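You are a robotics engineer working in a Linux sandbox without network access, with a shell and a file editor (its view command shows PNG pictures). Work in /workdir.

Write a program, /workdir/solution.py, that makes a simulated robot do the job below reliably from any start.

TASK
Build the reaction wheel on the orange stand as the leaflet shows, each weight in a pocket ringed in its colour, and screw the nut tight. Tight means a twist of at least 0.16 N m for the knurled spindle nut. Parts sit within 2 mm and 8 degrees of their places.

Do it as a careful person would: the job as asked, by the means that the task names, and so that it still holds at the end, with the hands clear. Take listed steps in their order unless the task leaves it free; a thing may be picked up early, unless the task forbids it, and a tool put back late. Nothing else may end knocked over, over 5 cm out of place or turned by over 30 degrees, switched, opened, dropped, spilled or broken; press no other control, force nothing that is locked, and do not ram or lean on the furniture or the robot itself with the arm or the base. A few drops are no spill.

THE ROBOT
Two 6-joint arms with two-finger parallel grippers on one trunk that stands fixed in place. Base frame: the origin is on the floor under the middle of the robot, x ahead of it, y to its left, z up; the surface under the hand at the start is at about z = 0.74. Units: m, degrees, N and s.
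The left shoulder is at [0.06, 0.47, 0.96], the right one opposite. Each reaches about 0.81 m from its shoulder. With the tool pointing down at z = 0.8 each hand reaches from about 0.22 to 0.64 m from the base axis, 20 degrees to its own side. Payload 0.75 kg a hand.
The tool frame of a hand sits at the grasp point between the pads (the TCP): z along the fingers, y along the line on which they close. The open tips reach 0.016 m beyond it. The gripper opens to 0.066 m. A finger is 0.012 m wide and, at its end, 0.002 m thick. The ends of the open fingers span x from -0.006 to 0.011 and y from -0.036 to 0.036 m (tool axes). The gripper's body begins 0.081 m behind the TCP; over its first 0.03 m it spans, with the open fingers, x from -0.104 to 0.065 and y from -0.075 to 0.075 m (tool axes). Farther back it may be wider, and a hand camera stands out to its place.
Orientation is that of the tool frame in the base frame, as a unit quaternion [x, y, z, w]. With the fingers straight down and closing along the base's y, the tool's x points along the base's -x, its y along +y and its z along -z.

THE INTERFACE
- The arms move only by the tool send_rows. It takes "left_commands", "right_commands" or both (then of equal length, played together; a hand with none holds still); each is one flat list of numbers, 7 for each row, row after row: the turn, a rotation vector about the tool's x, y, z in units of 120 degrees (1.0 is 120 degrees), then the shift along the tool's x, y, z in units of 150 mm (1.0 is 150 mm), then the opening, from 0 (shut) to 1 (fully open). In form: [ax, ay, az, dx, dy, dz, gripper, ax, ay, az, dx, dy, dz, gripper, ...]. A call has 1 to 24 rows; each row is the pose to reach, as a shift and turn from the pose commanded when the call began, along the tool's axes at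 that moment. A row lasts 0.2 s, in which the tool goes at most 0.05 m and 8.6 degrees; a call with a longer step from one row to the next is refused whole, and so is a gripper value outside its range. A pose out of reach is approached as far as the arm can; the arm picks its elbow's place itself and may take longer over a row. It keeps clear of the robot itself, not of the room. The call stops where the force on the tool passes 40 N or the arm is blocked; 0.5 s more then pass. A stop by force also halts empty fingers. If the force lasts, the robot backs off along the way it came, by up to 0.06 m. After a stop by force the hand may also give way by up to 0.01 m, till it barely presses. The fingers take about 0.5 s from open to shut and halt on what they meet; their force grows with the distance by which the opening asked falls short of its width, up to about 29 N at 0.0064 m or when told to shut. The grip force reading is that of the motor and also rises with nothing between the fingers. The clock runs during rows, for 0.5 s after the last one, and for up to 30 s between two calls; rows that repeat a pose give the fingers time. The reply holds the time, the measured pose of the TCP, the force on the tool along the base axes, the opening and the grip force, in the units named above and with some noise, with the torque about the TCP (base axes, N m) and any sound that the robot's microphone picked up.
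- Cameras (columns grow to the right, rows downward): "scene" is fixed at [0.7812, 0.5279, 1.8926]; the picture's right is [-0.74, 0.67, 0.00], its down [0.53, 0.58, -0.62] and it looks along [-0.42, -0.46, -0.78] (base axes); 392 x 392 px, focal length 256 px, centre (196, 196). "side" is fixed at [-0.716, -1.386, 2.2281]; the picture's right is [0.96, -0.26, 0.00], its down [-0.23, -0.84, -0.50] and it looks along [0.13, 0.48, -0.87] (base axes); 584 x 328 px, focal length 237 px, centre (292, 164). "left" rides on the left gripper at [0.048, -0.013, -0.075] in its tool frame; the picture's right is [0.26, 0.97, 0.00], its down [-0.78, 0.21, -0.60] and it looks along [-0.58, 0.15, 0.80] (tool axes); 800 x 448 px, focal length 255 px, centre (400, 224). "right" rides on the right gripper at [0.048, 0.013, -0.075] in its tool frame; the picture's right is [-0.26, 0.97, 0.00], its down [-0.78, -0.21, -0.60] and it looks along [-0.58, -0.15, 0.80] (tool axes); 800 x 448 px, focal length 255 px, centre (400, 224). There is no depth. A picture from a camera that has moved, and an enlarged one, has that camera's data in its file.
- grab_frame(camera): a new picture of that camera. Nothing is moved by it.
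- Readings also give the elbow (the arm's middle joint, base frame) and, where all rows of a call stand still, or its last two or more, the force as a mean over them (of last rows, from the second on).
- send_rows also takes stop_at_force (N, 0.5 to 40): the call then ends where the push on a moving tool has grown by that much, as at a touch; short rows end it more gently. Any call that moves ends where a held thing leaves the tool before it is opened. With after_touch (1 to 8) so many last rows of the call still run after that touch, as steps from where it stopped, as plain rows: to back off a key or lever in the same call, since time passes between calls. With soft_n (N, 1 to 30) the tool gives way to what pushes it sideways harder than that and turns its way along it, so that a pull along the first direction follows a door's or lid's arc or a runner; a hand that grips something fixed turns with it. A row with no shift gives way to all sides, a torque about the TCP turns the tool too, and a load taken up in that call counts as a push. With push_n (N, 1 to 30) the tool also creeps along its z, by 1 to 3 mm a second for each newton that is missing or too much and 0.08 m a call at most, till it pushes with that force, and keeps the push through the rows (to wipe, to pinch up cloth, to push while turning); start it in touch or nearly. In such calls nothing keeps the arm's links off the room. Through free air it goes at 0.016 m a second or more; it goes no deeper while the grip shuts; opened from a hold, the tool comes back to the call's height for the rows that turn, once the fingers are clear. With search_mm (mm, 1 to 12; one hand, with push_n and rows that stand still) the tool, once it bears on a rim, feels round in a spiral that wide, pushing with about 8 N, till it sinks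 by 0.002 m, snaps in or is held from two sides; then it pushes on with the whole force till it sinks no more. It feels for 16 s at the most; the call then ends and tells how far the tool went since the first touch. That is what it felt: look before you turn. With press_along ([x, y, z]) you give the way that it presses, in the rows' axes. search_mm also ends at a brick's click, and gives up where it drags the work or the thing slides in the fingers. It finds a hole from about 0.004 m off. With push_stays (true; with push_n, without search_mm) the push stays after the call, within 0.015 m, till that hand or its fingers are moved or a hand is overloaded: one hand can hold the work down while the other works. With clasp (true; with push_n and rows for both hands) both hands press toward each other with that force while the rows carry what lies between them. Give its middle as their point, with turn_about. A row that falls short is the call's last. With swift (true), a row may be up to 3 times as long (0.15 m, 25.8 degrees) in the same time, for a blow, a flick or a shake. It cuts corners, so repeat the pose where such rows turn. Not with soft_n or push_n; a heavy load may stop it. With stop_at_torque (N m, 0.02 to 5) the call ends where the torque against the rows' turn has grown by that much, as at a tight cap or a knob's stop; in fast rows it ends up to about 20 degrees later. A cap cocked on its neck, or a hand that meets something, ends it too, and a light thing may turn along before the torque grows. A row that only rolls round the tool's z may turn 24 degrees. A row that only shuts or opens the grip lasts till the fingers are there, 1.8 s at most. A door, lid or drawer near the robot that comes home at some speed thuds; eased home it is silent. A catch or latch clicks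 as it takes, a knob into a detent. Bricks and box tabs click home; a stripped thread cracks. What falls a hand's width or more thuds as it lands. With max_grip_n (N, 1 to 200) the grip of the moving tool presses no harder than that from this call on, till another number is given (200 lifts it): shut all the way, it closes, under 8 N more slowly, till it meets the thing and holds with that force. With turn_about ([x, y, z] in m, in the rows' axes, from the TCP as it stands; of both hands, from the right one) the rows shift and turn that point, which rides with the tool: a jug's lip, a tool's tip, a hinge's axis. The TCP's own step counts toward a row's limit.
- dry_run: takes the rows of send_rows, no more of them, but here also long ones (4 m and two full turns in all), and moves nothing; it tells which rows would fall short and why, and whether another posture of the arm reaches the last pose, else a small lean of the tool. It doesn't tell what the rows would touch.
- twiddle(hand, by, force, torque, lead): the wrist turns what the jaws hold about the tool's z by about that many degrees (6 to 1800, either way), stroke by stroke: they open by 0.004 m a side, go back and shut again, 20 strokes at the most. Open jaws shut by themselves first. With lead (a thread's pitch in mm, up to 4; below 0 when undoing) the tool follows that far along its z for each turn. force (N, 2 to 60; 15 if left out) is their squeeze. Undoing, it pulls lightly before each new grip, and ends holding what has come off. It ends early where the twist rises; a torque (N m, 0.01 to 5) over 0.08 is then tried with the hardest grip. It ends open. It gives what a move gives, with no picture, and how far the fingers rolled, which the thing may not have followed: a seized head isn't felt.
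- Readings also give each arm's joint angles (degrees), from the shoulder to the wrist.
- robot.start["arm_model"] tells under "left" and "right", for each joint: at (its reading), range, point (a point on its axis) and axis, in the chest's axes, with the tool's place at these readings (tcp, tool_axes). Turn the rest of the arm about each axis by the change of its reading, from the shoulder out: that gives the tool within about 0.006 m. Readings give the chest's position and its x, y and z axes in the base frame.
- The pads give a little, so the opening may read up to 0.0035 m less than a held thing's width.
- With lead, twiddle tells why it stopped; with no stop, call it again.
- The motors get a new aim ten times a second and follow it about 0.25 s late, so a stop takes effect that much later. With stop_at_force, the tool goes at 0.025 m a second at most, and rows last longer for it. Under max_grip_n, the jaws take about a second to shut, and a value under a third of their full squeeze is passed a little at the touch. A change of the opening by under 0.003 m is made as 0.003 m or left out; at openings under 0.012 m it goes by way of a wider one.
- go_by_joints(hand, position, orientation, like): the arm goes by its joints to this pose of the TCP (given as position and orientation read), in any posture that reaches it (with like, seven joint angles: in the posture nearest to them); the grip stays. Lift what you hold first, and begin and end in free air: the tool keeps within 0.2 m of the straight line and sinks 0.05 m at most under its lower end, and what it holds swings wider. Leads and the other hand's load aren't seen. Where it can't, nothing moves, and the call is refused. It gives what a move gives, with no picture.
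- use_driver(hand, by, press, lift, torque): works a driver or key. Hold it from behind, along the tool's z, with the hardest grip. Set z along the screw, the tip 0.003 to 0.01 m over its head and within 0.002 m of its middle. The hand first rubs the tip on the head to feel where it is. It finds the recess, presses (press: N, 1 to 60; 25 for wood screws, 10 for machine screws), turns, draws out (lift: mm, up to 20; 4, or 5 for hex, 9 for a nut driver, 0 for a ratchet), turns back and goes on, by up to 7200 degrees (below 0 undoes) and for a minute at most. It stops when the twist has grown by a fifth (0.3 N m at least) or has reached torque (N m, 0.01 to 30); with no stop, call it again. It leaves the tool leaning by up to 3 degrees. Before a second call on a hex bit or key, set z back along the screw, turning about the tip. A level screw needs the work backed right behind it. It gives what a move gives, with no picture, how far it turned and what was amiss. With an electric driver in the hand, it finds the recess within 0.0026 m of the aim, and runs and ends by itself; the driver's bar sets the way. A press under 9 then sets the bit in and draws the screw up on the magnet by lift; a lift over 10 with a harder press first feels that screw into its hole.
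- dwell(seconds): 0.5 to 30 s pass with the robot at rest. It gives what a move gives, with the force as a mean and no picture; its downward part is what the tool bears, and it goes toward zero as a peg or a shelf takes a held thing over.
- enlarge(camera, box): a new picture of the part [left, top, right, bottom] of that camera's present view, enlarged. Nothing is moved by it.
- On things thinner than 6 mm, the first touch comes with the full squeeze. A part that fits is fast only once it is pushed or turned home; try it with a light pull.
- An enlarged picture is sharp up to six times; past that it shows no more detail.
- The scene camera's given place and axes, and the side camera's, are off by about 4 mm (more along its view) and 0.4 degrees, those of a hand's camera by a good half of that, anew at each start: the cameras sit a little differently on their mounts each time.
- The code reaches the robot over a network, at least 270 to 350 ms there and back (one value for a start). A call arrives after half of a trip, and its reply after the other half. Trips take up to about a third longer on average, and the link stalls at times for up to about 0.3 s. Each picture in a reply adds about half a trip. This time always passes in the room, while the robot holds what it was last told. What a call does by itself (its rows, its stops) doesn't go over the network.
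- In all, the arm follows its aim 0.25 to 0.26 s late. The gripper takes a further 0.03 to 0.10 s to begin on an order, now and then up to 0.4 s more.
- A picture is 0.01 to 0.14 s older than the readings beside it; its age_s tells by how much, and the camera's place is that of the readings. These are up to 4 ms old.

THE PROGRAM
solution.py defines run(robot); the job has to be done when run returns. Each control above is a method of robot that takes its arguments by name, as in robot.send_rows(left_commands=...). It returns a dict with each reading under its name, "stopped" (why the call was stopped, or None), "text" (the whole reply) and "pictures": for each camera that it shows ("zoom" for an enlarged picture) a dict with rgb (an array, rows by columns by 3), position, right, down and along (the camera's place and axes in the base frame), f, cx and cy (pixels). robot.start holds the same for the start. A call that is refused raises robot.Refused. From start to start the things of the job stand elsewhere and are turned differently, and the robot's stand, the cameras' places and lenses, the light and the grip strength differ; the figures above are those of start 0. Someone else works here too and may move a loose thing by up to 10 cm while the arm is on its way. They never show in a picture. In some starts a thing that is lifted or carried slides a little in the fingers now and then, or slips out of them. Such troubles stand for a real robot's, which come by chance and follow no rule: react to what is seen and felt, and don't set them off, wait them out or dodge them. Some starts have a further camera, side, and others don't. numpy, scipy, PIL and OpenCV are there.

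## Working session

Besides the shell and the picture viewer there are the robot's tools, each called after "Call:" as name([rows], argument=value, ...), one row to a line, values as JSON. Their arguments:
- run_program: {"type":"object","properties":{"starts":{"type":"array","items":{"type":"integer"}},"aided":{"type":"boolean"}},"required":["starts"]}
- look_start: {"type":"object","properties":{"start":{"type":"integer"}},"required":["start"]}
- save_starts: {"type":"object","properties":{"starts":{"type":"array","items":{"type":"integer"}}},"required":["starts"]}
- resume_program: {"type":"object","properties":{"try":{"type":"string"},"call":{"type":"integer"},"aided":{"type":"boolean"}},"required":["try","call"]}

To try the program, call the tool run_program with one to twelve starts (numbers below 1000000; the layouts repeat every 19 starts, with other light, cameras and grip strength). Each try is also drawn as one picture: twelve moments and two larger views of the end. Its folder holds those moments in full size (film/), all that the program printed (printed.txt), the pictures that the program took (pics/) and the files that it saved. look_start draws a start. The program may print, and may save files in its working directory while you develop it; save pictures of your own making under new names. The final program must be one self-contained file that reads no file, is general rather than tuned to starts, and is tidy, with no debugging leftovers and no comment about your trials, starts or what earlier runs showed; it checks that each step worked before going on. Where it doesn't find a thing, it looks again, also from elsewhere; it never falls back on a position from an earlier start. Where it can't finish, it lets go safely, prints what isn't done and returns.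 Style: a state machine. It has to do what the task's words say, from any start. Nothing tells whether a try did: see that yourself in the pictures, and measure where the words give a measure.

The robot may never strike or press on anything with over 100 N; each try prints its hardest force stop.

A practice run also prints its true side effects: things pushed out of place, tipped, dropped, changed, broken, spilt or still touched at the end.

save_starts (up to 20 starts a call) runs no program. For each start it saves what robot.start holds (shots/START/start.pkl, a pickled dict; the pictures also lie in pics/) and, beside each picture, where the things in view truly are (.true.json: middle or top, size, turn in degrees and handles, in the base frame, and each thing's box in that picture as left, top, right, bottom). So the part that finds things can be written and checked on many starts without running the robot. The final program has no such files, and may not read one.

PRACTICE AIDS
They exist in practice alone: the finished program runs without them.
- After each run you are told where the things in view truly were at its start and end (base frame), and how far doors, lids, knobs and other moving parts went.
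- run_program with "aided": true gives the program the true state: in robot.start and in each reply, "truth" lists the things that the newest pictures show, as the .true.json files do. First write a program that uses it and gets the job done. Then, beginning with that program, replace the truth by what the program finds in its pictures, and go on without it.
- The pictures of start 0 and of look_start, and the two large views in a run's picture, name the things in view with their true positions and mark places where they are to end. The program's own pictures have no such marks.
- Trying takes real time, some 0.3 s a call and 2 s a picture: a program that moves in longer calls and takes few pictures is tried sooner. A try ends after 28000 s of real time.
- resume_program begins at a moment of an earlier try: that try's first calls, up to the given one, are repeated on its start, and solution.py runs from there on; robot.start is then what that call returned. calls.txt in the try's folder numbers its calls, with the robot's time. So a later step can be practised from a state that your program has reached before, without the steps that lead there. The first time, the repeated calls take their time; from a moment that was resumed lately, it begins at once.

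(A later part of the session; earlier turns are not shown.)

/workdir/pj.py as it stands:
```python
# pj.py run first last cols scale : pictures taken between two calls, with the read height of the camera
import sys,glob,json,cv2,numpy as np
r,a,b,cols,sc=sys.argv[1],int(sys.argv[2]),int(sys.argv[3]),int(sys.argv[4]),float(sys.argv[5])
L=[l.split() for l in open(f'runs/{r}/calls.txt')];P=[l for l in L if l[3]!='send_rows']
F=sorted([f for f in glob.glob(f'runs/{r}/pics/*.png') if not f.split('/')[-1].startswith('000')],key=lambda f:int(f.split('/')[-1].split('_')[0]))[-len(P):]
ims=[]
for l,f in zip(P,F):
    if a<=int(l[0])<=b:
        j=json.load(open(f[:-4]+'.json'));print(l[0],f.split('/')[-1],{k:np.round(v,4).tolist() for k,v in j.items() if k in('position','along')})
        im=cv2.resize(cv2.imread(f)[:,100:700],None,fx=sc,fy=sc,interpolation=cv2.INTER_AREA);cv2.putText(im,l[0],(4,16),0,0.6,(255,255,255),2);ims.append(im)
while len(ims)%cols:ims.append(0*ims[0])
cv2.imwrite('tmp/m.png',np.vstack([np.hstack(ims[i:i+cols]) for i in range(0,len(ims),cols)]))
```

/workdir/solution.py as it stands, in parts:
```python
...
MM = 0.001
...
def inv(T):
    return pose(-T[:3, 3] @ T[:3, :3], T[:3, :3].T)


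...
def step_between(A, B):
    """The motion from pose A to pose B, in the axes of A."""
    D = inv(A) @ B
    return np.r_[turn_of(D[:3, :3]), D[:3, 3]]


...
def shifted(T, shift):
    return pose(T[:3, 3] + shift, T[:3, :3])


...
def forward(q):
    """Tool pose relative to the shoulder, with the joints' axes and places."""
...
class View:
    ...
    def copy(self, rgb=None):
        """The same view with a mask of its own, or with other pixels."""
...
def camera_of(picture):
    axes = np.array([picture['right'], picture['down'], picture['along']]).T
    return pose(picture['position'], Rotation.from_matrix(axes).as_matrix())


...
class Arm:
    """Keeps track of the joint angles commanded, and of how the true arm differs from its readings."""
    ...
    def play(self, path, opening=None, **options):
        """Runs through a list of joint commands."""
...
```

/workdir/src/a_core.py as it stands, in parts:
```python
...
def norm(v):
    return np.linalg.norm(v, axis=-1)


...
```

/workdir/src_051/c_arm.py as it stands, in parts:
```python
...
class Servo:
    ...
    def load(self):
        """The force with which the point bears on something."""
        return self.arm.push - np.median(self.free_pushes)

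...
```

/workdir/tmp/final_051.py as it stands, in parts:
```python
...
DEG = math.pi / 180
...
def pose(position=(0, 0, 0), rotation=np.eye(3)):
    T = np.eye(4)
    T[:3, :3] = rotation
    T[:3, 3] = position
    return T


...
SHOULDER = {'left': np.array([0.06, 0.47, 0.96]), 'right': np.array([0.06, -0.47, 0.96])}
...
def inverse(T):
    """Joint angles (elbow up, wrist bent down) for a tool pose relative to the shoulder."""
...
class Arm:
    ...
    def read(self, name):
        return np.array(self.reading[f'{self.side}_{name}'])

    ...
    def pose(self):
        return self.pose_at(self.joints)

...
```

```bash
cd /workdir && cat > pk.py <<'E'
# pk.py runs... : read height of the camera in the pictures taken from the check viewpoint
import sys,glob,json,numpy as np
for r in sys.argv[1:]:
    r=r.split('/')[-1]
    L=[l.split() for l in open(f'runs/{r}/calls.txt')];P=[l for l in L if l[3]!='send_rows']
    F=sorted([f for f in glob.glob(f'runs/{r}/pics/*.png') if not f.split('/')[-1].startswith('000')],key=lambda f:int(f.split('/')[-1].split('_')[0]))[-len(P):]
    J=[(int(l[0]),json.load(open(f[:-4]+'.json')),f) for l,f in zip(P,F)]
    ref=J[-1][1];out=[]
    for c,j,f in J:
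        if 'zoom' in f and np.linalg.norm(np.subtract(j['position'],ref['position'])[:2])<0.012 and abs(j['position'][2]-ref['position'][2])<0.03 and abs(j['f']/ref['f']-1)<0.12 and np.linalg.norm(np.subtract(j['along'],ref['along']))<0.05:out.append('%d:%.0f'%(c,j['position'][2]*1000))
    print(r,' '.join(out))
E
python3 pk.py runs/051_start* runs/052_start*
```

```text
051_start80 129:968 216:967 257:960 302:958 340:959 378:960 423:958 491:960 564:963 639:960 726:985 923:964
051_start81 125:962 170:969 218:960 254:959 293:959 382:962 458:964 527:963 600:965 678:962 761:971 937:970
051_start82 125:965 184:983 229:963 267:957 304:959 339:958 371:962 409:960 473:963 543:960 612:965 749:963
051_start83 124:968 211:978 257:959 306:960 351:958 391:958 465:959 540:959 612:959 687:958 767:964 967:966
051_start84 127:963 174:964 220:958 258:957 304:957 369:958 437:958 507:958 575:957 656:960 725:962 905:964
051_start85 121:962 203:972 241:956 287:955 331:958 377:960 424:956 504:958 583:958 652:960 728:966 927:963
051_start86 124:961 180:965 218:958 257:958 299:959 342:961 389:958 459:961 528:958 606:960 681:966 885:965
051_start87 134:961 206:959 242:954 283:954 323:954 358:955 430:952 507:954 579:956 648:955 720:967 894:962
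051_start88 120:956 163:962 206:957 245:956 286:958 330:956 401:956 475:963 549:958 616:960 697:967 877:967
051_start89 139:968 187:968 227:962 279:961 319:961 366:961 436:963 511:960 582:962 657:962 732:968 934:970
051_start90 136:959 184:967 221:955 263:955 302:956 338:958 379:952 451:952 520:951 582:950 690:948 840:951
051_start91 126:960 184:978 238:958 278:961 319:956 387:958 470:960 550:959 627:961 707:961 793:966 942:958
052_start80 129:970 207:966 243:957 281:958 320:959 362:959 394:957 465:962 540:961 614:958 685:962 824:961
052_start85 122:956 210:978 257:958 295:955 338:958 380:958 416:959 460:958 528:959 601:958 683:967 879:966
052_start87 137:958 247:977 378:956 424:956 473:956 517:956 596:956 675:958 745:959 820:956 894:963 1043:961
052_start90 130:964 183:964 229:958 270:958 308:957 350:957 389:956 464:960 532:955 599:960 670:962 864:958
052_start91 124:963 176:969 219:958 261:958 297:959 377:959 442:958 511:960 578:961 656:958 724:964 894:964
```

```bash
cd /workdir && grep -l "right hand): the held" runs/0[45]*/log.txt; cat > lg.py <<'E'
import sys,pickle,numpy as np
exec(open('/workdir/tmp/final_051.py').read())
np.set_printoptions(precision=1,suppress=True,linewidth=200)
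for r in sys.argv[1:]:
    S=pickle.load(open(f'runs/{r}/snaps.pkl','rb'));print(r)
    for c,(n,d) in sorted(S.items()):
        if n not in ('GRASP','RECOVER','CHECK'):continue
        s=''
        for side in ('left','right'):
            a=d['arms'][side];R=a['reading']
            j=inverse(pose(np.array(R[side+'_position'])-SHOULDER[side],Rotation.from_quat(R[side+'_orientation']).as_matrix()))
            s+=f"  {side[0]} {(a['command']-j)/DEG} lag {a['lag'][1]/DEG:.2f}"
        print(c,n,d['active'][0],s)
E
python3 lg.py 052_start90; for r in $(grep -l "right hand): the held" runs/0[45]*/log.txt | cut -d/ -f2); do python3 lg.py $r | grep -B5 -A9 "RECOVER r"; done
```

```text
runs/047_start46/log.txt
runs/048_start63/log.txt
052_start90
80 GRASP l   l [-0.3 -1.1  0.6 -0.3 -0.3  0.1] lag 0.20  r [ 0.3 -0.3  0.6 -0.9 -0.5  0.7] lag 0.20
128 CHECK l   l [-0.  -2.2  1.4 -0.1 -1.2  0. ] lag 0.22  r [ 0.3 -0.3  0.6 -0.9 -0.5  0.7] lag 0.20
132 GRASP l   l [-0.1 -0.7  0.3  0.3 -0.5 -0.4] lag 0.22  r [ 0.3 -0.3  0.6 -0.9 -0.5  0.7] lag 0.20
181 CHECK l   l [-0.  -1.9  0.8 -0.2 -0.8  0.1] lag 0.15  r [ 0.3 -0.3  0.6 -0.9 -0.5  0.7] lag 0.20
185 GRASP l   l [-0.1  0.4  0.7 -0.4 -0.7  0.2] lag 0.15  r [ 0.3 -0.3  0.6 -0.9 -0.5  0.7] lag 0.20
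227 CHECK l   l [ 0.  -0.8 -0.6 -0.3 -0.   0.3] lag 0.78  r [ 0.3 -0.3  0.6 -0.9 -0.5  0.7] lag 0.20
231 GRASP l   l [ 0.1 -0.3  1.4 -0.6 -1.5  0.4] lag 0.78  r [ 0.3 -0.3  0.6 -0.9 -0.5  0.7] lag 0.20
268 CHECK l   l [ 0.  -0.8 -0.7 -0.1 -0.1  0.2] lag 0.54  r [ 0.3 -0.3  0.6 -0.9 -0.5  0.7] lag 0.20
272 GRASP l   l [-0.   0.3  0.3 -0.1 -1.  -0.4] lag 0.54  r [ 0.3 -0.3  0.6 -0.9 -0.5  0.7] lag 0.20
305 CHECK l   l [ 0.  -1.  -0.2 -0.4 -0.5  0.5] lag 0.54  r [ 0.3 -0.3  0.6 -0.9 -0.5  0.7] lag 0.20
310 GRASP l   l [ 0.1 -1.   2.9 -0.5 -2.2  0.2] lag 0.54  r [ 0.3 -0.3  0.6 -0.9 -0.5  0.7] lag 0.20
347 CHECK l   l [-0.1 -1.3 -0.  -0.  -0.6 -0.1] lag 0.73  r [ 0.3 -0.3  0.6 -0.9 -0.5  0.7] lag 0.20
352 GRASP l   l [-0.2 -0.1  1.  -0.2 -1.   0.6] lag 0.73  r [ 0.3 -0.3  0.6 -0.9 -0.5  0.7] lag 0.20
386 CHECK l   l [-0.2 -1.1 -0.2  0.1 -0.2 -0.3] lag 0.71  r [ 0.3 -0.3  0.6 -0.9 -0.5  0.7] lag 0.20
392 GRASP r   l [ 0.6 -0.7  0.7  0.3 -0.1  0.6] lag 0.71  r [-0.1  1.2 -0.6 -0.4 -1.   0.2] lag 0.20
422 GRASP l   l [-0.1  0.1  0.8 -0.7 -1.   0.3] lag 0.71  r [ 0.7  0.3 -0.3 -0.9 -0.3  0.8] lag 0.73
461 CHECK l   l [ 0.  -1.2 -0.6 -0.2  0.   0.1] lag 0.58  r [ 0.7  0.3 -0.3 -0.9 -0.3  0.8] lag 0.73
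467 GRASP r   l [ 0.1 -0.7  0.7  0.3 -0.  -0.2] lag 0.58  r [-0.2  0.8 -0.9 -0.6 -0.1  0.5] lag 0.73
496 GRASP l   l [-0.3  1.  -0.9 -0.6 -0.3  0.3] lag 0.58  r [ 0.4 -0.6  0.1 -0.7 -0.3  0.5] lag 1.11
530 CHECK l   l [ 0.  -1.1 -0.5 -0.2 -0.2  0.3] lag 0.60  r [ 0.4 -0.6  0.1 -0.7 -0.3  0.5] lag 1.11
535 GRASP r   l [-0.1 -0.4  0.1  0.3  0.2 -0.1] lag 0.60  r [ 0.3  0.6 -0.8 -0.7 -0.3  0.2] lag 1.11
563 GRASP l   l [-0.1  0.3 -0.5 -0.6 -0.1  0.1] lag 0.60  r [ 0.3 -0.3  0.6 -0.9 -0.3  0.6] lag 0.71
596 CHECK l   l [-0.  -1.5  0.3 -0.1 -0.5  0.1] lag 0.45  r [ 0.3 -0.3  0.6 -0.9 -0.3  0.6] lag 0.71
602 GRASP r   l [-0.7 -0.1  1.   0.3 -0.8 -0.8] lag 0.45  r [-0.   1.  -0.8 -0.4 -0.8 -0. ] lag 0.71
634 GRASP l   l [ 0.4  0.1  0.7 -0.5 -0.9  0.6] lag 0.45  r [ 0.2 -0.7  0.1 -0.8 -0.2  0.6] lag 0.80
668 CHECK l   l [ 0.1 -2.   1.3 -0.1 -1.1  0.2] lag 0.47  r [ 0.2 -0.7  0.1 -0.8 -0.2  0.6] lag 0.80
672 GRASP l   l [-0.2  0.2  0.2  0.2 -0.3 -0.3] lag 0.47  r [ 0.2 -0.7  0.1 -0.8 -0.2  0.6] lag 0.80
700 GRASP l   l [-0.2  0.3  0.5  0.2 -0.8 -0.1] lag 0.74  r [ 0.2 -0.7  0.1 -0.8 -0.2  0.6] lag 0.80
325 CHECK l   l [ 0.  -0.7 -0.3 -0.4 -0.4  0.1] lag 1.26  r [ 0.1 -0.4  0.3 -0.6 -0.1  0.5] lag 0.20
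331 GRASP r   l [-0.6  0.6 -0.1  0.5  0.4 -0.8] lag 1.26  r [-0.   0.7 -1.  -0.1  0.3 -0.3] lag 0.20
357 GRASP l   l [-0.1  0.8  0.  -1.  -0.6  0.4] lag 1.26  r [ 0.4 -0.3  0.1 -0.7  0.1  0.7] lag 0.58
392 CHECK l   l [ 0.  -1.1  0.2 -0.2 -0.5  0.2] lag 1.00  r [ 0.4 -0.3  0.1 -0.7  0.1  0.7] lag 0.58
397 GRASP r   l [ 0.2  0.5 -0.   0.4  0.6  0.1] lag 1.00  r [-0.1  0.4 -0.5 -0.4 -0.3 -0.1] lag 0.58
400 RECOVER r   l [ 0.2  0.5 -0.   0.4  0.6  0.1] lag 1.00  r [-0.   0.5  0.4 -0.3 -0.3  0.2] lag 0.55
408 GRASP r   l [ 0.2  0.5 -0.   0.4  0.6  0.1] lag 1.00  r [-0.1  0.7 -1.  -0.1  0.3 -0.1] lag 0.55
435 GRASP l   l [ 0.2  0.5  0.3 -1.1 -0.5  1. ] lag 1.00  r [-0.  -0.1  0.3 -0.6 -0.2  0.3] lag 0.60
468 CHECK l   l [ 0.1 -0.6 -0.2 -0.4 -0.1  0.3] lag 0.94  r [-0.  -0.1  0.3 -0.6 -0.2  0.3] lag 0.60
474 GRASP r   l [-0.3  0.3  0.2  0.4  0.2 -0.2] lag 0.94  r [-0.3  0.5 -0.4 -0.2 -0.2 -0.3] lag 0.60
501 GRASP l   l [-0.3  0.6  0.1 -0.6 -0.1  0.2] lag 0.94  r [ 0.1  0.3 -0.5 -0.6  0.5  0.5] lag 0.93
530 CHECK l   l [ 0.  -0.9 -0.2 -0.1 -0.3  0.1] lag 1.25  r [ 0.1  0.3 -0.5 -0.6  0.5  0.5] lag 0.93
535 GRASP r   l [-0.3  0.5 -0.   0.5  0.5 -0.4] lag 1.25  r [ 0.1  1.4 -2.1 -0.4  0.4  0.2] lag 0.93
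559 GRASP l   l [-0.3  1.1 -0.6 -0.9  0.1  0.6] lag 1.25  r [ 0.  -0.  -0.1 -0.7  0.1  0.4] lag 0.66
595 CHECK l   l [-0.  -0.6 -0.3 -0.1 -0.1 -0. ] lag 1.00  r [ 0.  -0.  -0.1 -0.7  0.1  0.4] lag 0.66
600 GRASP r   l [-0.5  0.6  0.1  0.6  0.2 -0.6] lag 1.00  r [-0.1  0.5 -0.6 -0.1 -0.3  0.1] lag 0.66
630 GRASP l   l [-0.2  1.3 -0.9 -0.9  0.2  0.4] lag 1.00  r [ 0.3  0.1 -0.2 -0.7  0.1  0.4] lag 0.80
666 CHECK l   l [ 0.  -0.9 -0.1 -0.3 -0.   0.2] lag 0.88  r [ 0.3  0.1 -0.2 -0.7  0.1  0.4] lag 0.80
671 GRASP r   l [-0.4  0.5 -0.5  0.6  0.9 -0.5] lag 0.88  r [ 0.   1.  -1.4 -0.5  0.1  0.4] lag 0.80
680 RECOVER r   l [-0.4  0.5 -0.5  0.6  0.9 -0.5] lag 0.88  r [ 0.   0.7  0.2 -0.1 -0.3  0.1] lag 0.71
688 GRASP r   l [-0.4  0.5 -0.5  0.6  0.9 -0.5] lag 0.88  r [ 0.2  0.8  0.3 -0.4 -0.4  0.3] lag 0.71
721 GRASP l   l [-0.   0.3 -0.3 -0.6  0.5  0.5] lag 0.88  r [ 0.2  0.2  0.2 -1.1  0.3  0.6] lag 1.03
760 CHECK l   l [ 0.  -0.9 -1.2 -0.2  0.7  0.2] lag 0.58  r [ 0.2  0.2  0.2 -1.1  0.3  0.6] lag 1.03
764 GRASP l   l [-0.2  1.1 -1.5  0.2  1.   0.1] lag 0.58  r [ 0.2  0.2  0.2 -1.1  0.3  0.6] lag 1.03
778 RECOVER l   l [ 0.   0.6  0.2 -0.1 -0.3  0.1] lag 0.65  r [ 0.2  0.2  0.2 -1.1  0.3  0.6] lag 1.03
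786 GRASP l   l [ 0.1  1.   1.2 -0.1 -0.8  0.4] lag 0.65  r [ 0.2  0.2  0.2 -1.1  0.3  0.6] lag 1.03
485 CHECK l   l [-0.  -1.4 -0.   0.  -0.4  0.2] lag 0.23  r [ 0.3  0.1 -0.1 -0.8 -0.1  0.6] lag 1.00
490 GRASP r   l [-0.   0.2 -0.1  0.2  0.1  0.3] lag 0.23  r [-0.2  1.1 -0.7 -0.2 -0.4 -0.2] lag 1.00
519 GRASP l   l [-0.2  0.5 -0.4 -0.5 -0.3  0.4] lag 0.23  r [ 0.5  0.1  0.1 -0.9 -0.   0.8] lag 0.67
551 CHECK l   l [-0.  -1.4  0.1  0.1 -0.6  0. ] lag 0.38  r [ 0.5  0.1  0.1 -0.9 -0.   0.8] lag 0.67
557 GRASP r   l [-0.  -0.2 -0.   0.4  0.2  0.1] lag 0.38  r [-0.1  0.8 -0.8 -0.4 -0.2 -0.1] lag 0.67
569 RECOVER r   l [-0.  -0.2 -0.   0.4  0.2  0.1] lag 0.38  r [ 0.   0.5  0.2 -0.1 -0.3  0.1] lag 0.49
577 GRASP r   l [-0.  -0.2 -0.   0.4  0.2  0.1] lag 0.38  r [ 0.1  0.7  0.9 -0.2 -0.8 -0.1] lag 0.49
609 GRASP l   l [ 0.   0.3 -1.1 -0.   0.7  0.5] lag 0.38  r [ 0.4  0.4  0.1 -0.5  0.4  0.5] lag 1.09
638 CHECK l   l [-0.  -2.  -0.  -0.  -0.2  0.1] lag -0.10  r [ 0.4  0.4  0.1 -0.5  0.4  0.5] lag 1.09
642 GRASP l   l [-0.1 -0.3  0.5  0.2 -0.5  0.2] lag -0.10  r [ 0.4  0.4  0.1 -0.5  0.4  0.5] lag 1.09
```

```bash
cd /workdir && python3 pj.py 051_start90 260 400 4 0.2 | cut -c1-120; echo; python3 pj.py 052_start90 268 392 4 0.2 | cut -c1-120; grep "plan " runs/052_start90/log.txt
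```

```text
263 300_zoom.png {'position': [0.4431, 0.1266, 0.9554], 'along': [0.6116, -0.3409, -0.714]}
265 302_left.png {'position': [0.3843, -0.0341, 0.9126], 'along': [0.8033, -0.3888, -0.4512]}
268 305_zoom.png {'position': [0.3884, -0.0331, 0.8329], 'along': [0.8052, -0.3925, -0.4445]}
280 318_zoom.png {'position': [0.3874, -0.0339, 0.8579], 'along': [0.8077, -0.3892, -0.4431]}
283 321_zoom.png {'position': [0.3972, 0.1248, 0.902], 'along': [0.7462, -0.5215, -0.4139]}
284 322_zoom.png {'position': [0.3971, 0.1249, 0.9018], 'along': [0.7461, -0.5215, -0.4142]}
297 336_zoom.png {'position': [0.3974, 0.1251, 0.8743], 'along': [0.7428, -0.5242, -0.4165]}
302 341_zoom.png {'position': [0.4433, 0.1267, 0.9556], 'along': [0.61, -0.3378, -0.7168]}
304 343_left.png {'position': [0.3588, -0.0539, 0.9104], 'along': [0.5782, -0.6841, -0.4445]}
307 347_zoom.png {'position': [0.3621, -0.0508, 0.8285], 'along': [0.579, -0.6834, -0.4447]}
316 356_zoom.png {'position': [0.3605, -0.0505, 0.8492], 'along': [0.5787, -0.6785, -0.4524]}
320 360_zoom.png {'position': [0.422, 0.1153, 0.8954], 'along': [0.7478, -0.5005, -0.4363]}
321 361_zoom.png {'position': [0.4219, 0.1154, 0.8952], 'along': [0.7477, -0.5004, -0.4367]}
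333 374_zoom.png {'position': [0.422, 0.1141, 0.8725], 'along': [0.7479, -0.503, -0.4332]}
338 379_zoom.png {'position': [0.4417, 0.1263, 0.9578], 'along': [0.6161, -0.3431, -0.709]}
340 381_left.png {'position': [0.5694, 0.1655, 0.9165], 'along': [0.4024, -0.8003, -0.4445]}
343 385_zoom.png {'position': [0.5719, 0.1618, 0.8348], 'along': [0.4007, -0.8016, -0.4439]}
355 397_zoom.png {'position': [0.5728, 0.1597, 0.8677], 'along': [0.4073, -0.8056, -0.4303]}
359 401_zoom.png {'position': [0.3857, 0.1517, 0.8969], 'along': [0.7557, -0.5075, -0.414]}
360 402_zoom.png {'position': [0.3857, 0.1518, 0.8967], 'along': [0.7556, -0.5073, -0.4143]}
375 418_zoom.png {'position': [0.3851, 0.1522, 0.8743], 'along': [0.7546, -0.5064, -0.4173]}
379 422_zoom.png {'position': [0.4409, 0.1302, 0.9515], 'along': [0.6184, -0.347, -0.7052]}
382 425_right.png {'position': [0.307, -0.1791, 0.9267], 'along': [0.6377, 0.4809, -0.6018]}
385 429_zoom.png {'position': [0.3108, -0.1714, 0.8503], 'along': [0.6368, 0.4963, -0.5901]}
399 443_zoom.png {'position': [0.3094, -0.1767, 0.8721], 'along': [0.6365, 0.4877, -0.5975]}

270 307_zoom.png {'position': [0.4446, 0.1267, 0.9583], 'along': [0.6146, -0.342, -0.7109]}
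272 309_left.png {'position': [0.3869, -0.0326, 0.9154], 'along': [0.8046, -0.3864, -0.451]}
275 312_zoom.png {'position': [0.3895, -0.0351, 0.8366], 'along': [0.8096, -0.3864, -0.4418]}
285 323_zoom.png {'position': [0.388, -0.0354, 0.8614], 'along': [0.8065, -0.3832, -0.4503]}
288 326_zoom.png {'position': [0.4, 0.1235, 0.9046], 'along': [0.7437, -0.5133, -0.4283]}
289 327_zoom.png {'position': [0.3999, 0.1235, 0.9044], 'along': [0.7436, -0.5132, -0.4286]}
303 342_zoom.png {'position': [0.3989, 0.1232, 0.8754], 'along': [0.7386, -0.5147, -0.4353]}
308 347_zoom.png {'position': [0.4449, 0.1285, 0.9568], 'along': [0.6157, -0.3404, -0.7107]}
310 349_left.png {'position': [0.3627, -0.0568, 0.9158], 'along': [0.5808, -0.6858, -0.4386]}
313 352_zoom.png {'position': [0.3637, -0.0567, 0.8361], 'along': [0.5823, -0.6871, -0.4346]}
328 368_zoom.png {'position': [0.3623, -0.0559, 0.8667], 'along': [0.5821, -0.6812, -0.4442]}
331 371_zoom.png {'position': [0.4254, 0.1128, 0.9077], 'along': [0.7514, -0.5012, -0.4292]}
332 372_zoom.png {'position': [0.4253, 0.1129, 0.9075], 'along': [0.7513, -0.5011, -0.4295]}
345 386_zoom.png {'position': [0.4241, 0.1132, 0.8754], 'along': [0.7449, -0.4974, -0.4447]}
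350 391_zoom.png {'position': [0.4453, 0.1255, 0.9574], 'along': [0.6119, -0.3395, -0.7144]}
352 393_left.png {'position': [0.5706, 0.1634, 0.9151], 'along': [0.4, -0.8024, -0.4429]}
355 397_zoom.png {'position': [0.5711, 0.161, 0.8333], 'along': [0.4008, -0.7983, -0.4496]}
363 405_zoom.png {'position': [0.5711, 0.1612, 0.8669], 'along': [0.4092, -0.8053, -0.429]}
367 409_zoom.png {'position': [0.3861, 0.1476, 0.9051], 'along': [0.7538, -0.5011, -0.4252]}
368 410_zoom.png {'position': [0.3861, 0.1476, 0.905], 'along': [0.7537, -0.501, -0.4254]}
384 427_zoom.png {'position': [0.3857, 0.1485, 0.8729], 'along': [0.7467, -0.5002, -0.4385]}
389 432_zoom.png {'position': [0.4427, 0.1261, 0.9557], 'along': [0.6119, -0.3432, -0.7125]}
392 435_right.png {'position': [0.308, -0.1807, 0.9314], 'along': [0.6359, 0.4814, -0.6032]}
  plan left spacer [374.3 116.6 740. ] cost 1.0 lean 0 joints [-49.4  40.1  90.   -0.   46.2  20.8] None
  plan left wheel [498.9 335.5 740. ] cost 2.3 lean 0 joints [-17.1  35.8  95.5  -0.3  45.  -38.6] None
  plan left steel weight [422.5  -7.6 740. ] cost 0.1 lean 15 joints [-53.4  52.4  64.4   0.   44.7   1. ] None
  plan left brass weight [394.7 -72.3 740. ] cost 1.6 lean 20 joints [-58.9  57.9  54.4   0.   44.2   1. ] None
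  plan left steel weight [463.  -60.2 740. ] cost 8.2 lean 25 joints [-56.2  63.3  44.6  12.4  46.  -27.9] None
  plan left brass weight [ 416.1 -108.4  740. ] cost 14.9 lean 25 joints [-58.9  66.4  38.5  -0.   46.6   1.1] None
  plan left red weight [603.   93.9 740. ] cost 28.5 lean 25 joints [-29.7  66.   38.9 -20.9  54.8  54.8] None
  plan right red weight [ 369.1 -143.5  740. ] cost 100.1 lean 15 joints [ 47.8  30.1 109.8  -1.6  23.1  -0.2] [331.7 -23.3 740. ]
  plan left red weight [332.4 -20.8 740. ] cost 0.0 lean 15 joints [-61.7  45.6  78.3   0.2  37.6   0.8] None
  plan right steel weight [ 404.1 -163.3  740. ] cost 100.1 lean 15 joints [ 42.9  31.4 107.1  -1.6  24.5  -0.2] [331.7 -23.3 740. ]
  plan left steel weight [331.  -21.4 740. ] cost 0.0 lean 15 joints [-61.9  45.5  78.4   0.2  37.6   0.8] None
  plan right steel weight [ 535.5 -106.8  740. ] cost 100.1 lean 15 joints [38.4 52.6 64.  -1.4 46.4 -0.5] [386.   12.3 740. ]
  plan left steel weight [386.3  15.  740. ] cost 0.0 lean 15 joints [-55.1  45.   79.3   0.2  37.1   0.8] None
  plan right clamp disc [610.1 -31.2 740. ] cost 111.6 lean 35 joints [39.6 66.2 43.4 -1.6 33.4 -0.4] [367.8  -5.6 740. ]
  plan left clamp disc [369.3  -3.  740. ] cost 0.1 lean 0 joints [-57.5  57.4  54.5  -0.1  64.6   1.1] None
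  plan left nut [588.2 194.7 740. ] cost 101.6 lean 5 joints [-27.9  59.2  50.7  -0.3  61.4   1.2] [568.  262.8 740. ]
  plan left nut [569.8 226.  740. ] cost 0.1 lean 0 joints [-25.9  55.2  58.8  -0.3  62.3   1.2] None
```

```bash
cd /workdir && cat tmp/final_051.py > solution.py && cat >> solution.py <<'E'


def run(robot):
    np.set_printoptions(precision=2, suppress=True)
    print(robot.start['text'])
    a = robot.grab_frame(camera='left')
    robot.start = dict(robot.start, pictures=a['pictures'])
    arm = Arm(robot, 'left')
    print(arm.joints / DEG)
    def rows(path):
        o = forward(arm.command)[0]; r = []
        for q in path:
            m = step_between(o, forward(q)[0]); r += [*m[:3] / (120 * DEG), *m[3:] / 0.15, 1.0]
        return [float(v) for v in r]
    E = np.eye(6)[2] - np.eye(6)[4]
    d = robot.dry_run(left_commands=rows([arm.command - E * k * DEG for k in range(0, 24)]))
    print(d['text'])
    base = arm.command.copy()
    up = base + np.array([0, -25, 40, 0, -15, 0]) * DEG
    def home():
        arm.play([arm.command + (up - arm.command) * k / 14 for k in range(1, 15)] + [up] * 2)
        print('home', (arm.command - arm.joints) / DEG, arm.read('position') / MM)
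    home()
    for e in (32, 28, 24, 20, 16):
        goal = base + E * (e * DEG - base[2]); goal[1] = base[1] + 0.3 * (base[2] - e * DEG)
        arm.play([up + (goal - up) * k / 14 for k in range(1, 15)] + [goal] * 2)
        print(e, arm.joints / DEG, [l for l in arm.reading['text'].split('\n') if not l.startswith(('left_', 'right_', 'chest', 'time'))])
        home()
E
```

```text
(no output)
```

Call:
resume_program(try="051_start90", call=303, aided=true)

```text
start 90: the program ran to its end; ended at 476 s after 13 calls; force stops 0; side effects: none; picture: runs/053_start90/film.png
truly, at the start (base frame, m): spacer ring middle [0.375, 0.116, 0.745], turned -67.0 degrees; pocketed reaction wheel middle [0.498, 0.334, 0.751], turned -21.0 degrees; brass rim weight middle [0.396, -0.073, 0.75], turned -118.0 degrees; steel rim weight middle [0.423, -0.007, 0.75], turned -61.0 degrees; aluminium rim weight middle [0.371, -0.141, 0.75], turned -103.0 degrees; steel rim weight middle [0.536, -0.107, 0.75], turned -111.0 degrees; brass rim weight middle [0.418, -0.109, 0.75], turned -72.0 degrees; steel rim weight middle [0.405, -0.164, 0.75], turned -65.0 degrees; aluminium rim weight middle [0.605, 0.093, 0.75], turned -83.0 degrees; steel rim weight middle [0.465, -0.061, 0.75], turned -79.0 degrees; clamp disc middle [0.609, -0.031, 0.746], turned -94.0 degrees; knurled spindle nut middle [0.589, 0.196, 0.747], turned -101.0 degrees
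truly, at the end (base frame, m): pocketed reaction wheel middle [0.492, 0.11, 0.805], turned -91.0 degrees; aluminium rim weight middle [0.371, -0.141, 0.75], turned -103.0 degrees; steel rim weight middle [0.536, -0.107, 0.75], turned -111.0 degrees; brass rim weight middle [0.418, -0.109, 0.75], turned -72.0 degrees; steel rim weight middle [0.405, -0.164, 0.75], turned -65.0 degrees; aluminium rim weight middle [0.605, 0.093, 0.75], turned -83.0 degrees; clamp disc middle [0.609, -0.031, 0.746], turned -94.0 degrees; leaflet middle [0.8, 0.082, 0.873], turned -88.0 degrees
time: 429.7
left_position: [0.409, -0.1139, 0.8659]
left_orientation: [0.488, 0.839, -0.113, 0.21]
left_ft_force: [-3.7, 6.1, -0.1]
left_wrist_torque: [-0.07, -0.01, 0.03]
left_finger_gap: 0.066
left_grip_force: 0.1
left_joint angles: [59.3, 59.2, 0.0, 34.6, -0.5, 58.7, -1.0]
left_elbow: [0.207, 0.222, 1.0629]
right_position: [0.3444, -0.3732, 0.999]
right_orientation: [-0.175, 0.984, 0.0, 0.032]
right_ft_force: [-0.3, -0.1, -0.3]
right_wrist_torque: [0.02, 0.02, -0.03]
right_finger_gap: 0.066
right_grip_force: 0.0
right_joint angles: [19.1, -12.0, 0.0, 115.1, -0.5, 73.4, -0.9]
right_elbow: [0.0561, -0.471, 1.266]
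left joints allow a turn about the tool's z of: [170.0, -170.0]
chest position: [0.0002, 0.0001, 0.96]
chest axes: [[1.0, 0.0, 0.0], [0.0, 1.0, 0.0], [0.0, 0.0, 1.0]]
[-59.24  59.26  34.42   0.42  58.72   1.  ]
left hand would fall short: row 18, 23 (row 18: the arm is stretched; short by 0.006 m and 0.0 degrees; no clear posture reaches the last pose from here; it does with the tool turned by [-13.0, -7.0, 0.0] degrees about the base axes)
home [-0.17 -1.66  1.18 -0.31 -0.77 -0.04] [367.7 -40.5 887.7]
32 [-58.92  59.41  33.22   0.24  60.22   1.53] ["left joints allow a turn about the tool's z of: [170.0, -170.0]"]
home [-0.27 -1.08  0.12  0.03  0.11 -0.38] [366.9 -38.9 888.1]
28 [-58.93  62.09  26.29   0.24  66.19   1.46] ["left joints allow a turn about the tool's z of: [170.0, -170.0]"]
home [-0.07 -1.39  0.33 -0.54 -0.08  0.46] [366.4 -39.3 886. ]
24 [-58.92  63.2   22.41   0.14  69.84   1.53] ["left joints allow a turn about the tool's z of: [170.0, -170.0]"]
home [-0.17 -1.16  0.12 -0.15  0.02 -0.02] [366.2 -38.9 887.2]
20 [-58.83  65.14  16.36   0.14  74.91   1.52] ["left joints allow a turn about the tool's z of: [170.0, -170.0]"]
home [-0.23 -1.46  0.8  -0.11 -0.95 -0.41] [366.7 -38.5 887. ]
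16 [-58.82  65.4   15.17   0.27  77.62   1.3 ] ["left joints allow a turn about the tool's z of: [0.0, 0.0]"]
home [-0.25 -1.45  0.94  0.28 -0.92 -0.55] [366.4 -39.6 888. ]
```

```bash
cd /workdir && cat tmp/final_051.py > solution.py && cat >> solution.py <<'E'


def run(robot):
    np.set_printoptions(precision=2, suppress=True)
    print([l for l in robot.start['text'].split('\n') if l.startswith('left')])
    a = robot.grab_frame(camera='left')
    print([(t['name'], t['centre']) for t in a['truth'] if 'disc' in t['name']])
    robot.start = dict(robot.start, pictures=a['pictures'])
    arm = Arm(robot, 'left'); arm.opening = 0.0
    base = arm.command.copy(); j0 = arm.joints
    def go(q, n=4):
        arm.play([arm.command + (q - arm.command) * k / n for k in range(1, n + 1)] + [q] * 2)
        print((q - base) / DEG, '->', (arm.joints - j0) / DEG, arm.read('position') / MM, arm.read('ft_force'))
    print(j0 / DEG)
    for d in ([0, -5, 0, 0, 0, 0], [0, -5, -4, 0, 4, 0], [0, -5, 0, 0, 0, 0], [0, -8, 4, 0, -4, 0], [0, -5, 0, 0, 0, 0], [0, -5, -4, 0, 4, 0], [0, -5, 0, 0, 0, 0], [0, -2, 0, 0, 0, 0], [0, -1, 0, 0, 0, 0], [0, 0, 0, 0, 0, 0]):
        go(base + np.array(d) * DEG)
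E
python3 - <<'E'
import sys,pickle,numpy as np,json
exec(open('/workdir/tmp/final_051.py').read())
np.set_printoptions(precision=2,suppress=True,linewidth=200)
S=pickle.load(open('/workdir/runs/052_start90/snaps.pkl','rb'));a=S[646][1]['arms']['left']
for f in ('052_start90/pics/703_zoom','051_start90/pics/712_zoom','051_start90/pics/719_zoom','051_start90/pics/722_zoom','051_start90/pics/734_zoom','052_start90/pics/771_zoom','051_start90/pics/786_zoom'):
    print(f,inverse(shifted(camera_of(json.load(open(f'/workdir/runs/{f}.json')))@inv(a['given_mount']),-SHOULDER['left']))/DEG)
E
```

```text
052_start90/pics/703_zoom [-40.38  48.37  50.14  -0.23  78.42   1.44]
051_start90/pics/712_zoom [-40.56  46.55  55.57  -0.26  74.31   1.28]
051_start90/pics/719_zoom [-40.58  45.33  56.21  -0.14  73.91   1.33]
051_start90/pics/722_zoom [-40.73  46.11  56.63  -0.23  72.74   1.27]
051_start90/pics/734_zoom [-40.69  46.06  57.38  -0.3   71.63   1.34]
052_start90/pics/771_zoom [-40.52  46.59  52.96  -0.3   76.38   1.48]
051_start90/pics/786_zoom [-40.56  45.21  58.73  -0.33  71.26   1.54]
```

Call:
resume_program(try="051_start90", call=658, aided=true)

```text
start 90: the program ran to its end; ended at 950 s after 11 calls; force stops 0; side effects: rw cover is still touched; picture: runs/054_start90/film.png
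truly, at the start (base frame, m): spacer ring middle [0.375, 0.116, 0.745], turned -67.0 degrees; pocketed reaction wheel middle [0.498, 0.334, 0.751], turned -21.0 degrees; brass rim weight middle [0.396, -0.073, 0.75], turned -118.0 degrees; steel rim weight middle [0.423, -0.007, 0.75], turned -61.0 degrees; aluminium rim weight middle [0.371, -0.141, 0.75], turned -103.0 degrees; steel rim weight middle [0.536, -0.107, 0.75], turned -111.0 degrees; brass rim weight middle [0.418, -0.109, 0.75], turned -72.0 degrees; steel rim weight middle [0.405, -0.164, 0.75], turned -65.0 degrees; aluminium rim weight middle [0.605, 0.093, 0.75], turned -83.0 degrees; steel rim weight middle [0.465, -0.061, 0.75], turned -79.0 degrees; clamp disc middle [0.609, -0.031, 0.746], turned -94.0 degrees; knurled spindle nut middle [0.589, 0.196, 0.747], turned -101.0 degrees
truly, at the end (base frame, m): pocketed reaction wheel middle [0.492, 0.11, 0.805], turned -92.0 degrees; steel rim weight middle [0.467, 0.137, 0.807], turned -51.0 degrees; steel rim weight middle [0.519, 0.135, 0.807], turned -70.0 degrees; aluminium rim weight middle [0.455, 0.111, 0.807], turned -54.0 degrees; clamp disc middle [0.489, 0.112, 0.847], turned -38.0 degrees; knurled spindle nut middle [0.589, 0.196, 0.747], turned -101.0 degrees; leaflet middle [0.8, 0.082, 0.873], turned -88.0 degrees
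[]
[('clamp disc', [0.49, 0.114, 0.85])]
[-40.31  46.08  55.32  -0.14  74.54   1.19]
[ 0. -5.  0.  0.  0.  0.] -> [-0.04 -3.26  0.31  0.03 -0.21  0.03] [493.7 101.  897.3] [ 2.5 -1.7 -1.9]
[ 0. -5. -4.  0.  4.  0.] -> [-0.04 -3.5  -3.79 -0.    3.88  0.02] [495.6  99.2 921. ] [-0.9  0.8 -1.9]
[ 0. -5.  0.  0.  0.  0.] -> [-0.03 -3.36 -0.61  0.01  0.2  -0.06] [495.7  99.4 903.3] [ 4.8 -3.7  0. ]
[ 0. -8.  4.  0. -4.  0.] -> [-0.07 -6.43  4.6   0.07 -4.86 -0.03] [494.3 100.3 906.8] [ 5.1 -5.2 -0.8]
[ 0. -5.  0.  0.  0.  0.] -> [-0.05 -4.79  0.05  0.03 -0.13 -0.04] [495.4  99.5 913.9] [-4.4  3.7 -0.5]
[ 0. -5. -4.  0.  4.  0.] -> [ 0.01 -4.77 -3.83 -0.13  3.8   0.13] [496.5  98.5 933.9] [-4.5  3.7 -1.3]
[ 0. -5.  0.  0.  0.  0.] -> [-0.02 -4.54 -0.2  -0.02 -0.02  0.1 ] [495.8  99.3 912.8] [ 1.1 -0.9  0.5]
[ 0. -2.  0.  0.  0.  0.] -> [-0.14 -2.12  0.28 -0.13 -0.53  0.07] [492.6  99.9 886.2] [-2.3  1.4 -0.3]
[ 0. -1.  0.  0.  0.  0.] -> [-0.17 -1.01  0.07 -0.08 -0.2  -0.  ] [491.2 101.  876.2] [-2.1  3.2 -0.7]
[0. 0. 0. 0. 0. 0.] -> [-0.19  0.31  0.02  0.01 -0.33 -0.05] [490.2 101.9 863.5] [-4.7  3.2 -0.8]
```

```bash
cd /workdir && cp tmp/final_051.py solution.py && cat > pk.py <<'E'
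# pk.py runs... : joint angles in the pictures taken from the check viewpoint
import sys,glob,json,pickle,numpy as np
exec(open('/workdir/tmp/final_051.py').read())
M=pickle.load(open('/workdir/runs/052_start90/snaps.pkl','rb'))[646][1]['arms']['left']['given_mount']
for r in sys.argv[1:]:
    r=r.split('/')[-1]
    L=[l.split() for l in open(f'runs/{r}/calls.txt')];P=[l for l in L if l[3]!='send_rows']
    F=sorted([f for f in glob.glob(f'runs/{r}/pics/*.png') if not f.split('/')[-1].startswith('000')],key=lambda f:int(f.split('/')[-1].split('_')[0]))[-len(P):]
    J=[(int(l[0]),json.load(open(f[:-4]+'.json')),f) for l,f in zip(P,F)]
    ref=J[-1][1];out=[]
    for c,j,f in J:
        if 'zoom' in f and np.linalg.norm(np.subtract(j['position'],ref['position'])[:2])<0.012 and abs(j['position'][2]-ref['position'][2])<0.03 and abs(j['f']/ref['f']-1)<0.12 and np.linalg.norm(np.subtract(j['along'],ref['along']))<0.05:
            out.append(inverse(shifted(camera_of(j)@inv(M),-SHOULDER['left']))/DEG)
    out=np.array(out);print(r,' '.join('%5.1f'%v for v in out[:,2]-out[:4,2].mean()),' | base',' '.join('%4.1f'%v for v in (out[:,0]-out[:4,0].mean())[::3]))
E
python3 pk.py runs/051_start* runs/052_start* runs/047_start*
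```

```text
051_start80  -0.9  -0.7   0.2   1.4  -0.8  -0.3   0.3   0.4   0.0   0.4  -1.0  -0.5  | base  0.1 -0.1  0.0 -0.2
051_start81  -0.5  -1.0   0.3   1.2   1.2   0.0   0.1   0.4  -0.5   0.6  -0.6  -0.7  | base -0.0 -0.0  0.1  0.0
051_start82  -0.3  -0.7   0.5   0.6   0.3   0.8   0.5   0.5   0.1   0.5  -0.9  -0.8  | base -0.1  0.1 -0.2  0.0
051_start83  -0.5  -0.6   0.6   0.4   0.5   0.9   0.7   0.6  -0.1  -0.1  -0.8  -0.9  | base  0.2 -0.0  0.0 -0.2
051_start84  -0.9  -0.1  -0.1   1.1   0.7   0.2   1.4   0.3   0.5   0.3  -0.5  -0.9  | base -0.1  0.1 -0.2 -0.1
051_start85   0.9  -1.2  -0.1   0.4   0.2   0.9   0.6   0.5  -0.6   0.1  -1.1  -0.4  | base -0.1  0.1  0.0 -0.2
051_start86  -0.1  -0.9   0.4   0.6   0.3   0.1   0.7   0.3   0.5  -0.0  -0.4  -0.9  | base -0.1  0.0 -0.0 -0.1
051_start87  -0.3  -0.8   0.4   0.7   0.8  -0.1   0.9   0.4  -0.1   0.9  -0.6  -1.2  | base -0.0 -0.1  0.1 -0.3
051_start88  -0.2   0.2   0.3  -0.3  -0.5  -1.2   0.1  -1.2   0.1  -1.3  -1.4  -2.4  | base -0.1 -0.0  0.1 -0.3
051_start89  -0.3   0.2   0.0   0.2   0.4   0.3  -0.2   0.1   0.1   0.6  -0.3  -0.1  | base -0.2  0.2 -0.2 -0.0
051_start90  -0.1  -0.3  -0.2   0.6   0.3   1.2   3.6   2.9   3.6   2.9   3.1   2.4  | base  0.0 -0.0  0.1 -0.1
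051_start91  -0.7   0.2   0.7  -0.2   0.8   1.6  -0.3  -0.2   0.7   0.1   0.2  -0.4  | base -0.1  0.2 -0.1  0.0
052_start80  -0.6  -0.8   1.0   0.4   0.4   0.4   0.8   0.8   0.7   0.4   0.5  -0.6  | base  0.0  0.0  0.1 -0.1
052_start85   1.1  -1.0   0.3  -0.4  -0.7  -0.3  -0.8   0.4  -0.4  -0.3  -1.1  -0.7  | base -0.1  0.0 -0.1  0.1
052_start87  -1.0  -0.3   0.4   0.9  -0.5   0.2  -0.2  -0.0  -0.6   0.8  -0.4  -0.4  | base -0.0  0.1  0.4 -0.1
052_start90  -1.0  -0.4   0.9   0.5   1.1  -0.4   1.1   0.9   1.3   0.4  -0.5   0.1  | base -0.1  0.0 -0.2 -0.0
052_start91  -0.0  -0.3   0.1   0.2   0.1   0.7   0.9   1.0   0.9   0.4   0.2   0.1  | base -0.0  0.1 -0.2 -0.3
047_start44  -0.6  -0.4   0.5   0.5   0.7   0.2  -0.1   0.0   0.4   0.1  -0.6  -0.5  | base -0.0  0.0 -0.3 -0.2
047_start45  -0.8  -0.5   0.4   0.9   0.8   0.2   0.3   0.1   0.3   0.5  -0.6  -1.1  | base -0.1  0.2  0.1  0.1
047_start46   0.1  -0.2   0.4  -0.2   0.7  -0.3   0.0   0.0   0.4  -0.5   0.1  -0.5  | base  0.0 -0.0 -0.2  0.1
047_start47   0.3  -0.7   0.3   0.0   1.4   0.6   1.0   0.6   0.2   0.4  -0.5  -0.7  | base -0.1 -0.0 -0.0  0.1
047_start48  -0.1  -0.6   0.2   0.5   1.0   1.3   0.7   0.7   0.4   0.7  -1.2   0.7  | base -0.1 -0.1 -0.1 -0.2
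047_start49  -0.4  -0.6   0.8   0.2   0.1   0.5  -0.1   0.4  -0.2   0.9  -0.5  -0.3  | base -0.1 -0.2  0.0 -0.1
047_start50  -0.5  -0.4   0.5   0.4   1.2   0.2   0.5  -0.2   1.0   0.7  -0.1   0.4  | base  0.1 -0.3  0.1  0.0
047_start51  -1.1  -0.5   0.4   1.3   0.0   0.7  -0.4   1.0   1.0   0.6  -0.4  -0.3  | base -0.1  0.1 -0.2 -0.0
047_start52  -0.4  -0.7   0.9   0.1   1.7   0.7   1.1   1.9   0.7   0.9   0.0   0.7  | base -0.0 -0.1 -0.1 -0.0
047_start53  -0.5  -0.2  -0.2   0.9   0.3   1.7   1.5   0.6   0.1   0.8  -0.6  -0.7  | base -0.0  0.1 -0.1 -0.1
047_start54   0.4  -0.3   0.7  -0.9   0.9  -0.3   0.5  -0.7   0.1   1.9   0.6   1.0  | base  0.1 -0.1  0.0 -0.3
047_start55   0.1  -1.1   0.6   0.3   1.3   0.0   0.6  -0.7   0.2   0.1  -0.2  -1.1  | base -0.1  0.2 -0.2 -0.5
```

```bash
cd /workdir && cat > solution.py <<'E'
def run(robot):
    print([l for l in robot.start['text'].split('\n') if not l.startswith(('right_', 'chest'))], robot.start.get('stopped'), list(robot.start))
E
```

```text
(no output)
```

Call:
resume_program(try="051_start90", call=339, aided=true)

```text
start 90: the program ran to its end; ended at 477 s after 0 calls; force stops 0; side effects: none; picture: runs/055_start90/film.png
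truly, at the start (base frame, m): spacer ring middle [0.375, 0.116, 0.745], turned -67.0 degrees; pocketed reaction wheel middle [0.498, 0.334, 0.751], turned -21.0 degrees; brass rim weight middle [0.396, -0.073, 0.75], turned -118.0 degrees; steel rim weight middle [0.423, -0.007, 0.75], turned -61.0 degrees; aluminium rim weight middle [0.371, -0.141, 0.75], turned -103.0 degrees; steel rim weight middle [0.536, -0.107, 0.75], turned -111.0 degrees; brass rim weight middle [0.418, -0.109, 0.75], turned -72.0 degrees; steel rim weight middle [0.405, -0.164, 0.75], turned -65.0 degrees; aluminium rim weight middle [0.605, 0.093, 0.75], turned -83.0 degrees; steel rim weight middle [0.465, -0.061, 0.75], turned -79.0 degrees; clamp disc middle [0.609, -0.031, 0.746], turned -94.0 degrees; knurled spindle nut middle [0.589, 0.196, 0.747], turned -101.0 degrees
truly, at the end (base frame, m): pocketed reaction wheel middle [0.492, 0.11, 0.805], turned -92.0 degrees; brass rim weight middle [0.493, 0.147, 0.807], turned -95.0 degrees; steel rim weight middle [0.467, 0.137, 0.807], turned -50.0 degrees; aluminium rim weight middle [0.371, -0.141, 0.75], turned -103.0 degrees; brass rim weight middle [0.491, 0.073, 0.807], turned -57.0 degrees; steel rim weight middle [0.405, -0.164, 0.75], turned -65.0 degrees; aluminium rim weight middle [0.605, 0.093, 0.75], turned -83.0 degrees; steel rim weight middle [0.465, 0.085, 0.807], turned -94.0 degrees; clamp disc middle [0.609, -0.031, 0.746], turned -94.0 degrees; knurled spindle nut middle [0.589, 0.196, 0.747], turned -101.0 degrees; leaflet middle [0.8, 0.082, 0.873], turned -88.0 degrees
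['time: 476.6', 'left_position: [0.6043, 0.0954, 0.8725]', 'left_orientation: [0.593, 0.77, -0.124, 0.201]', 'left_ft_force: [-6.4, 3.6, -0.2]', 'left_wrist_torque: [0.01, -0.08, 0.06]', 'left_finger_gap: 0.0658', 'left_grip_force: 0.1', 'left_joint angles: [29.5, 59.2, 0.0, 33.3, 18.5, 67.1, -50.0]', 'left_elbow: [0.311, 0.328, 1.0629]', "left joints allow a turn about the tool's z of: [120.0, -220.0]"] None ['stopped', 'text', 'time', 'left_position', 'left_orientation', 'left_ft_force', 'left_wrist_torque', 'left_finger_gap', 'left_grip_force', 'left_joint angles', 'left_elbow', 'right_position', 'right_orientation', 'right_ft_force', 'right_wrist_torque', 'right_finger_gap', 'right_grip_force', 'right_joint angles', 'right_elbow', "left joints allow a turn about the tool's z of", 'chest position', 'chest axes', 'truth', 'pictures', 'arm_model']
```

Call:
resume_program(try="051_start90", call=356, aided=true)

```text
start 90: the program ran to its end; ended at 498 s after 0 calls; force stops 0; side effects: rw weight6 is still touched; picture: runs/056_start90/film.png
truly, at the start (base frame, m): spacer ring middle [0.375, 0.116, 0.745], turned -67.0 degrees; pocketed reaction wheel middle [0.498, 0.334, 0.751], turned -21.0 degrees; brass rim weight middle [0.396, -0.073, 0.75], turned -118.0 degrees; steel rim weight middle [0.423, -0.007, 0.75], turned -61.0 degrees; aluminium rim weight middle [0.371, -0.141, 0.75], turned -103.0 degrees; steel rim weight middle [0.536, -0.107, 0.75], turned -111.0 degrees; brass rim weight middle [0.418, -0.109, 0.75], turned -72.0 degrees; steel rim weight middle [0.405, -0.164, 0.75], turned -65.0 degrees; aluminium rim weight middle [0.605, 0.093, 0.75], turned -83.0 degrees; steel rim weight middle [0.465, -0.061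, 0.75], turned -79.0 degrees; clamp disc middle [0.609, -0.031, 0.746], turned -94.0 degrees; knurled spindle nut middle [0.589, 0.196, 0.747], turned -101.0 degrees
truly, at the end (base frame, m): pocketed reaction wheel middle [0.492, 0.11, 0.805], turned -92.0 degrees; brass rim weight middle [0.493, 0.147, 0.807], turned -95.0 degrees; steel rim weight middle [0.467, 0.137, 0.807], turned -50.0 degrees; aluminium rim weight middle [0.371, -0.141, 0.75], turned -103.0 degrees; brass rim weight middle [0.491, 0.073, 0.807], turned -57.0 degrees; steel rim weight middle [0.405, -0.164, 0.75], turned -65.0 degrees; aluminium rim weight middle [0.599, 0.097, 0.888], turned -83.0 degrees; steel rim weight middle [0.465, 0.085, 0.807], turned -94.0 degrees; clamp disc middle [0.609, -0.031, 0.746], turned -94.0 degrees; knurled spindle nut middle [0.589, 0.196, 0.747], turned -101.0 degrees; leaflet middle [0.8, 0.082, 0.873], turned -88.0 degrees
['time: 498.0', 'left_position: [0.6081, 0.0877, 0.92]', 'left_orientation: [0.593, 0.766, -0.129, 0.214]', 'left_ft_force: [-3.5, 2.1, 2.3]', 'left_wrist_torque: [0.04, 0.05, 0.01]', 'left_finger_gap: 0.0125', 'left_grip_force: 32.5', 'left_joint angles: [29.7, 65.0, 0.0, 13.1, 18.0, 79.3, -45.7]', 'left_elbow: [0.318, 0.323, 1.0329]', 'left hand out of reach, approached as far as the arm can: row 5 (row 5: the arm is stretched; short by 0.009 m and 0.0 degrees)', "left joints allow a turn about the tool's z of: [130.0, -220.0]"] None ['stopped', 'text', 'time', 'left_position', 'left_orientation', 'left_ft_force', 'left_wrist_torque', 'left_finger_gap', 'left_grip_force', 'left_joint angles', 'left_elbow', 'left hand out of reach, approached as far as the arm can', 'right_position', 'right_orientation', 'right_ft_force', 'right_wrist_torque',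 'right_finger_gap', 'right_grip_force', 'right_joint angles', 'right_elbow', "left joints allow a turn about the tool's z of", 'chest position', 'chest axes', 'truth', 'pictures', 'arm_model']
```

```bash
cd /workdir && cat > solution.py <<'E'
def run(robot):
    print([l for l in robot.start['text'].split('\n') if not l.startswith(('right_', 'chest'))])
    print([(t['name'], t['centre'], t['tilt'], t.get('foot_top_z')) for t in robot.grab_frame(camera='left')['truth'] if 'nut' in t['name'] or 'disc' in t['name']])
E
```

```text
(no output)
```

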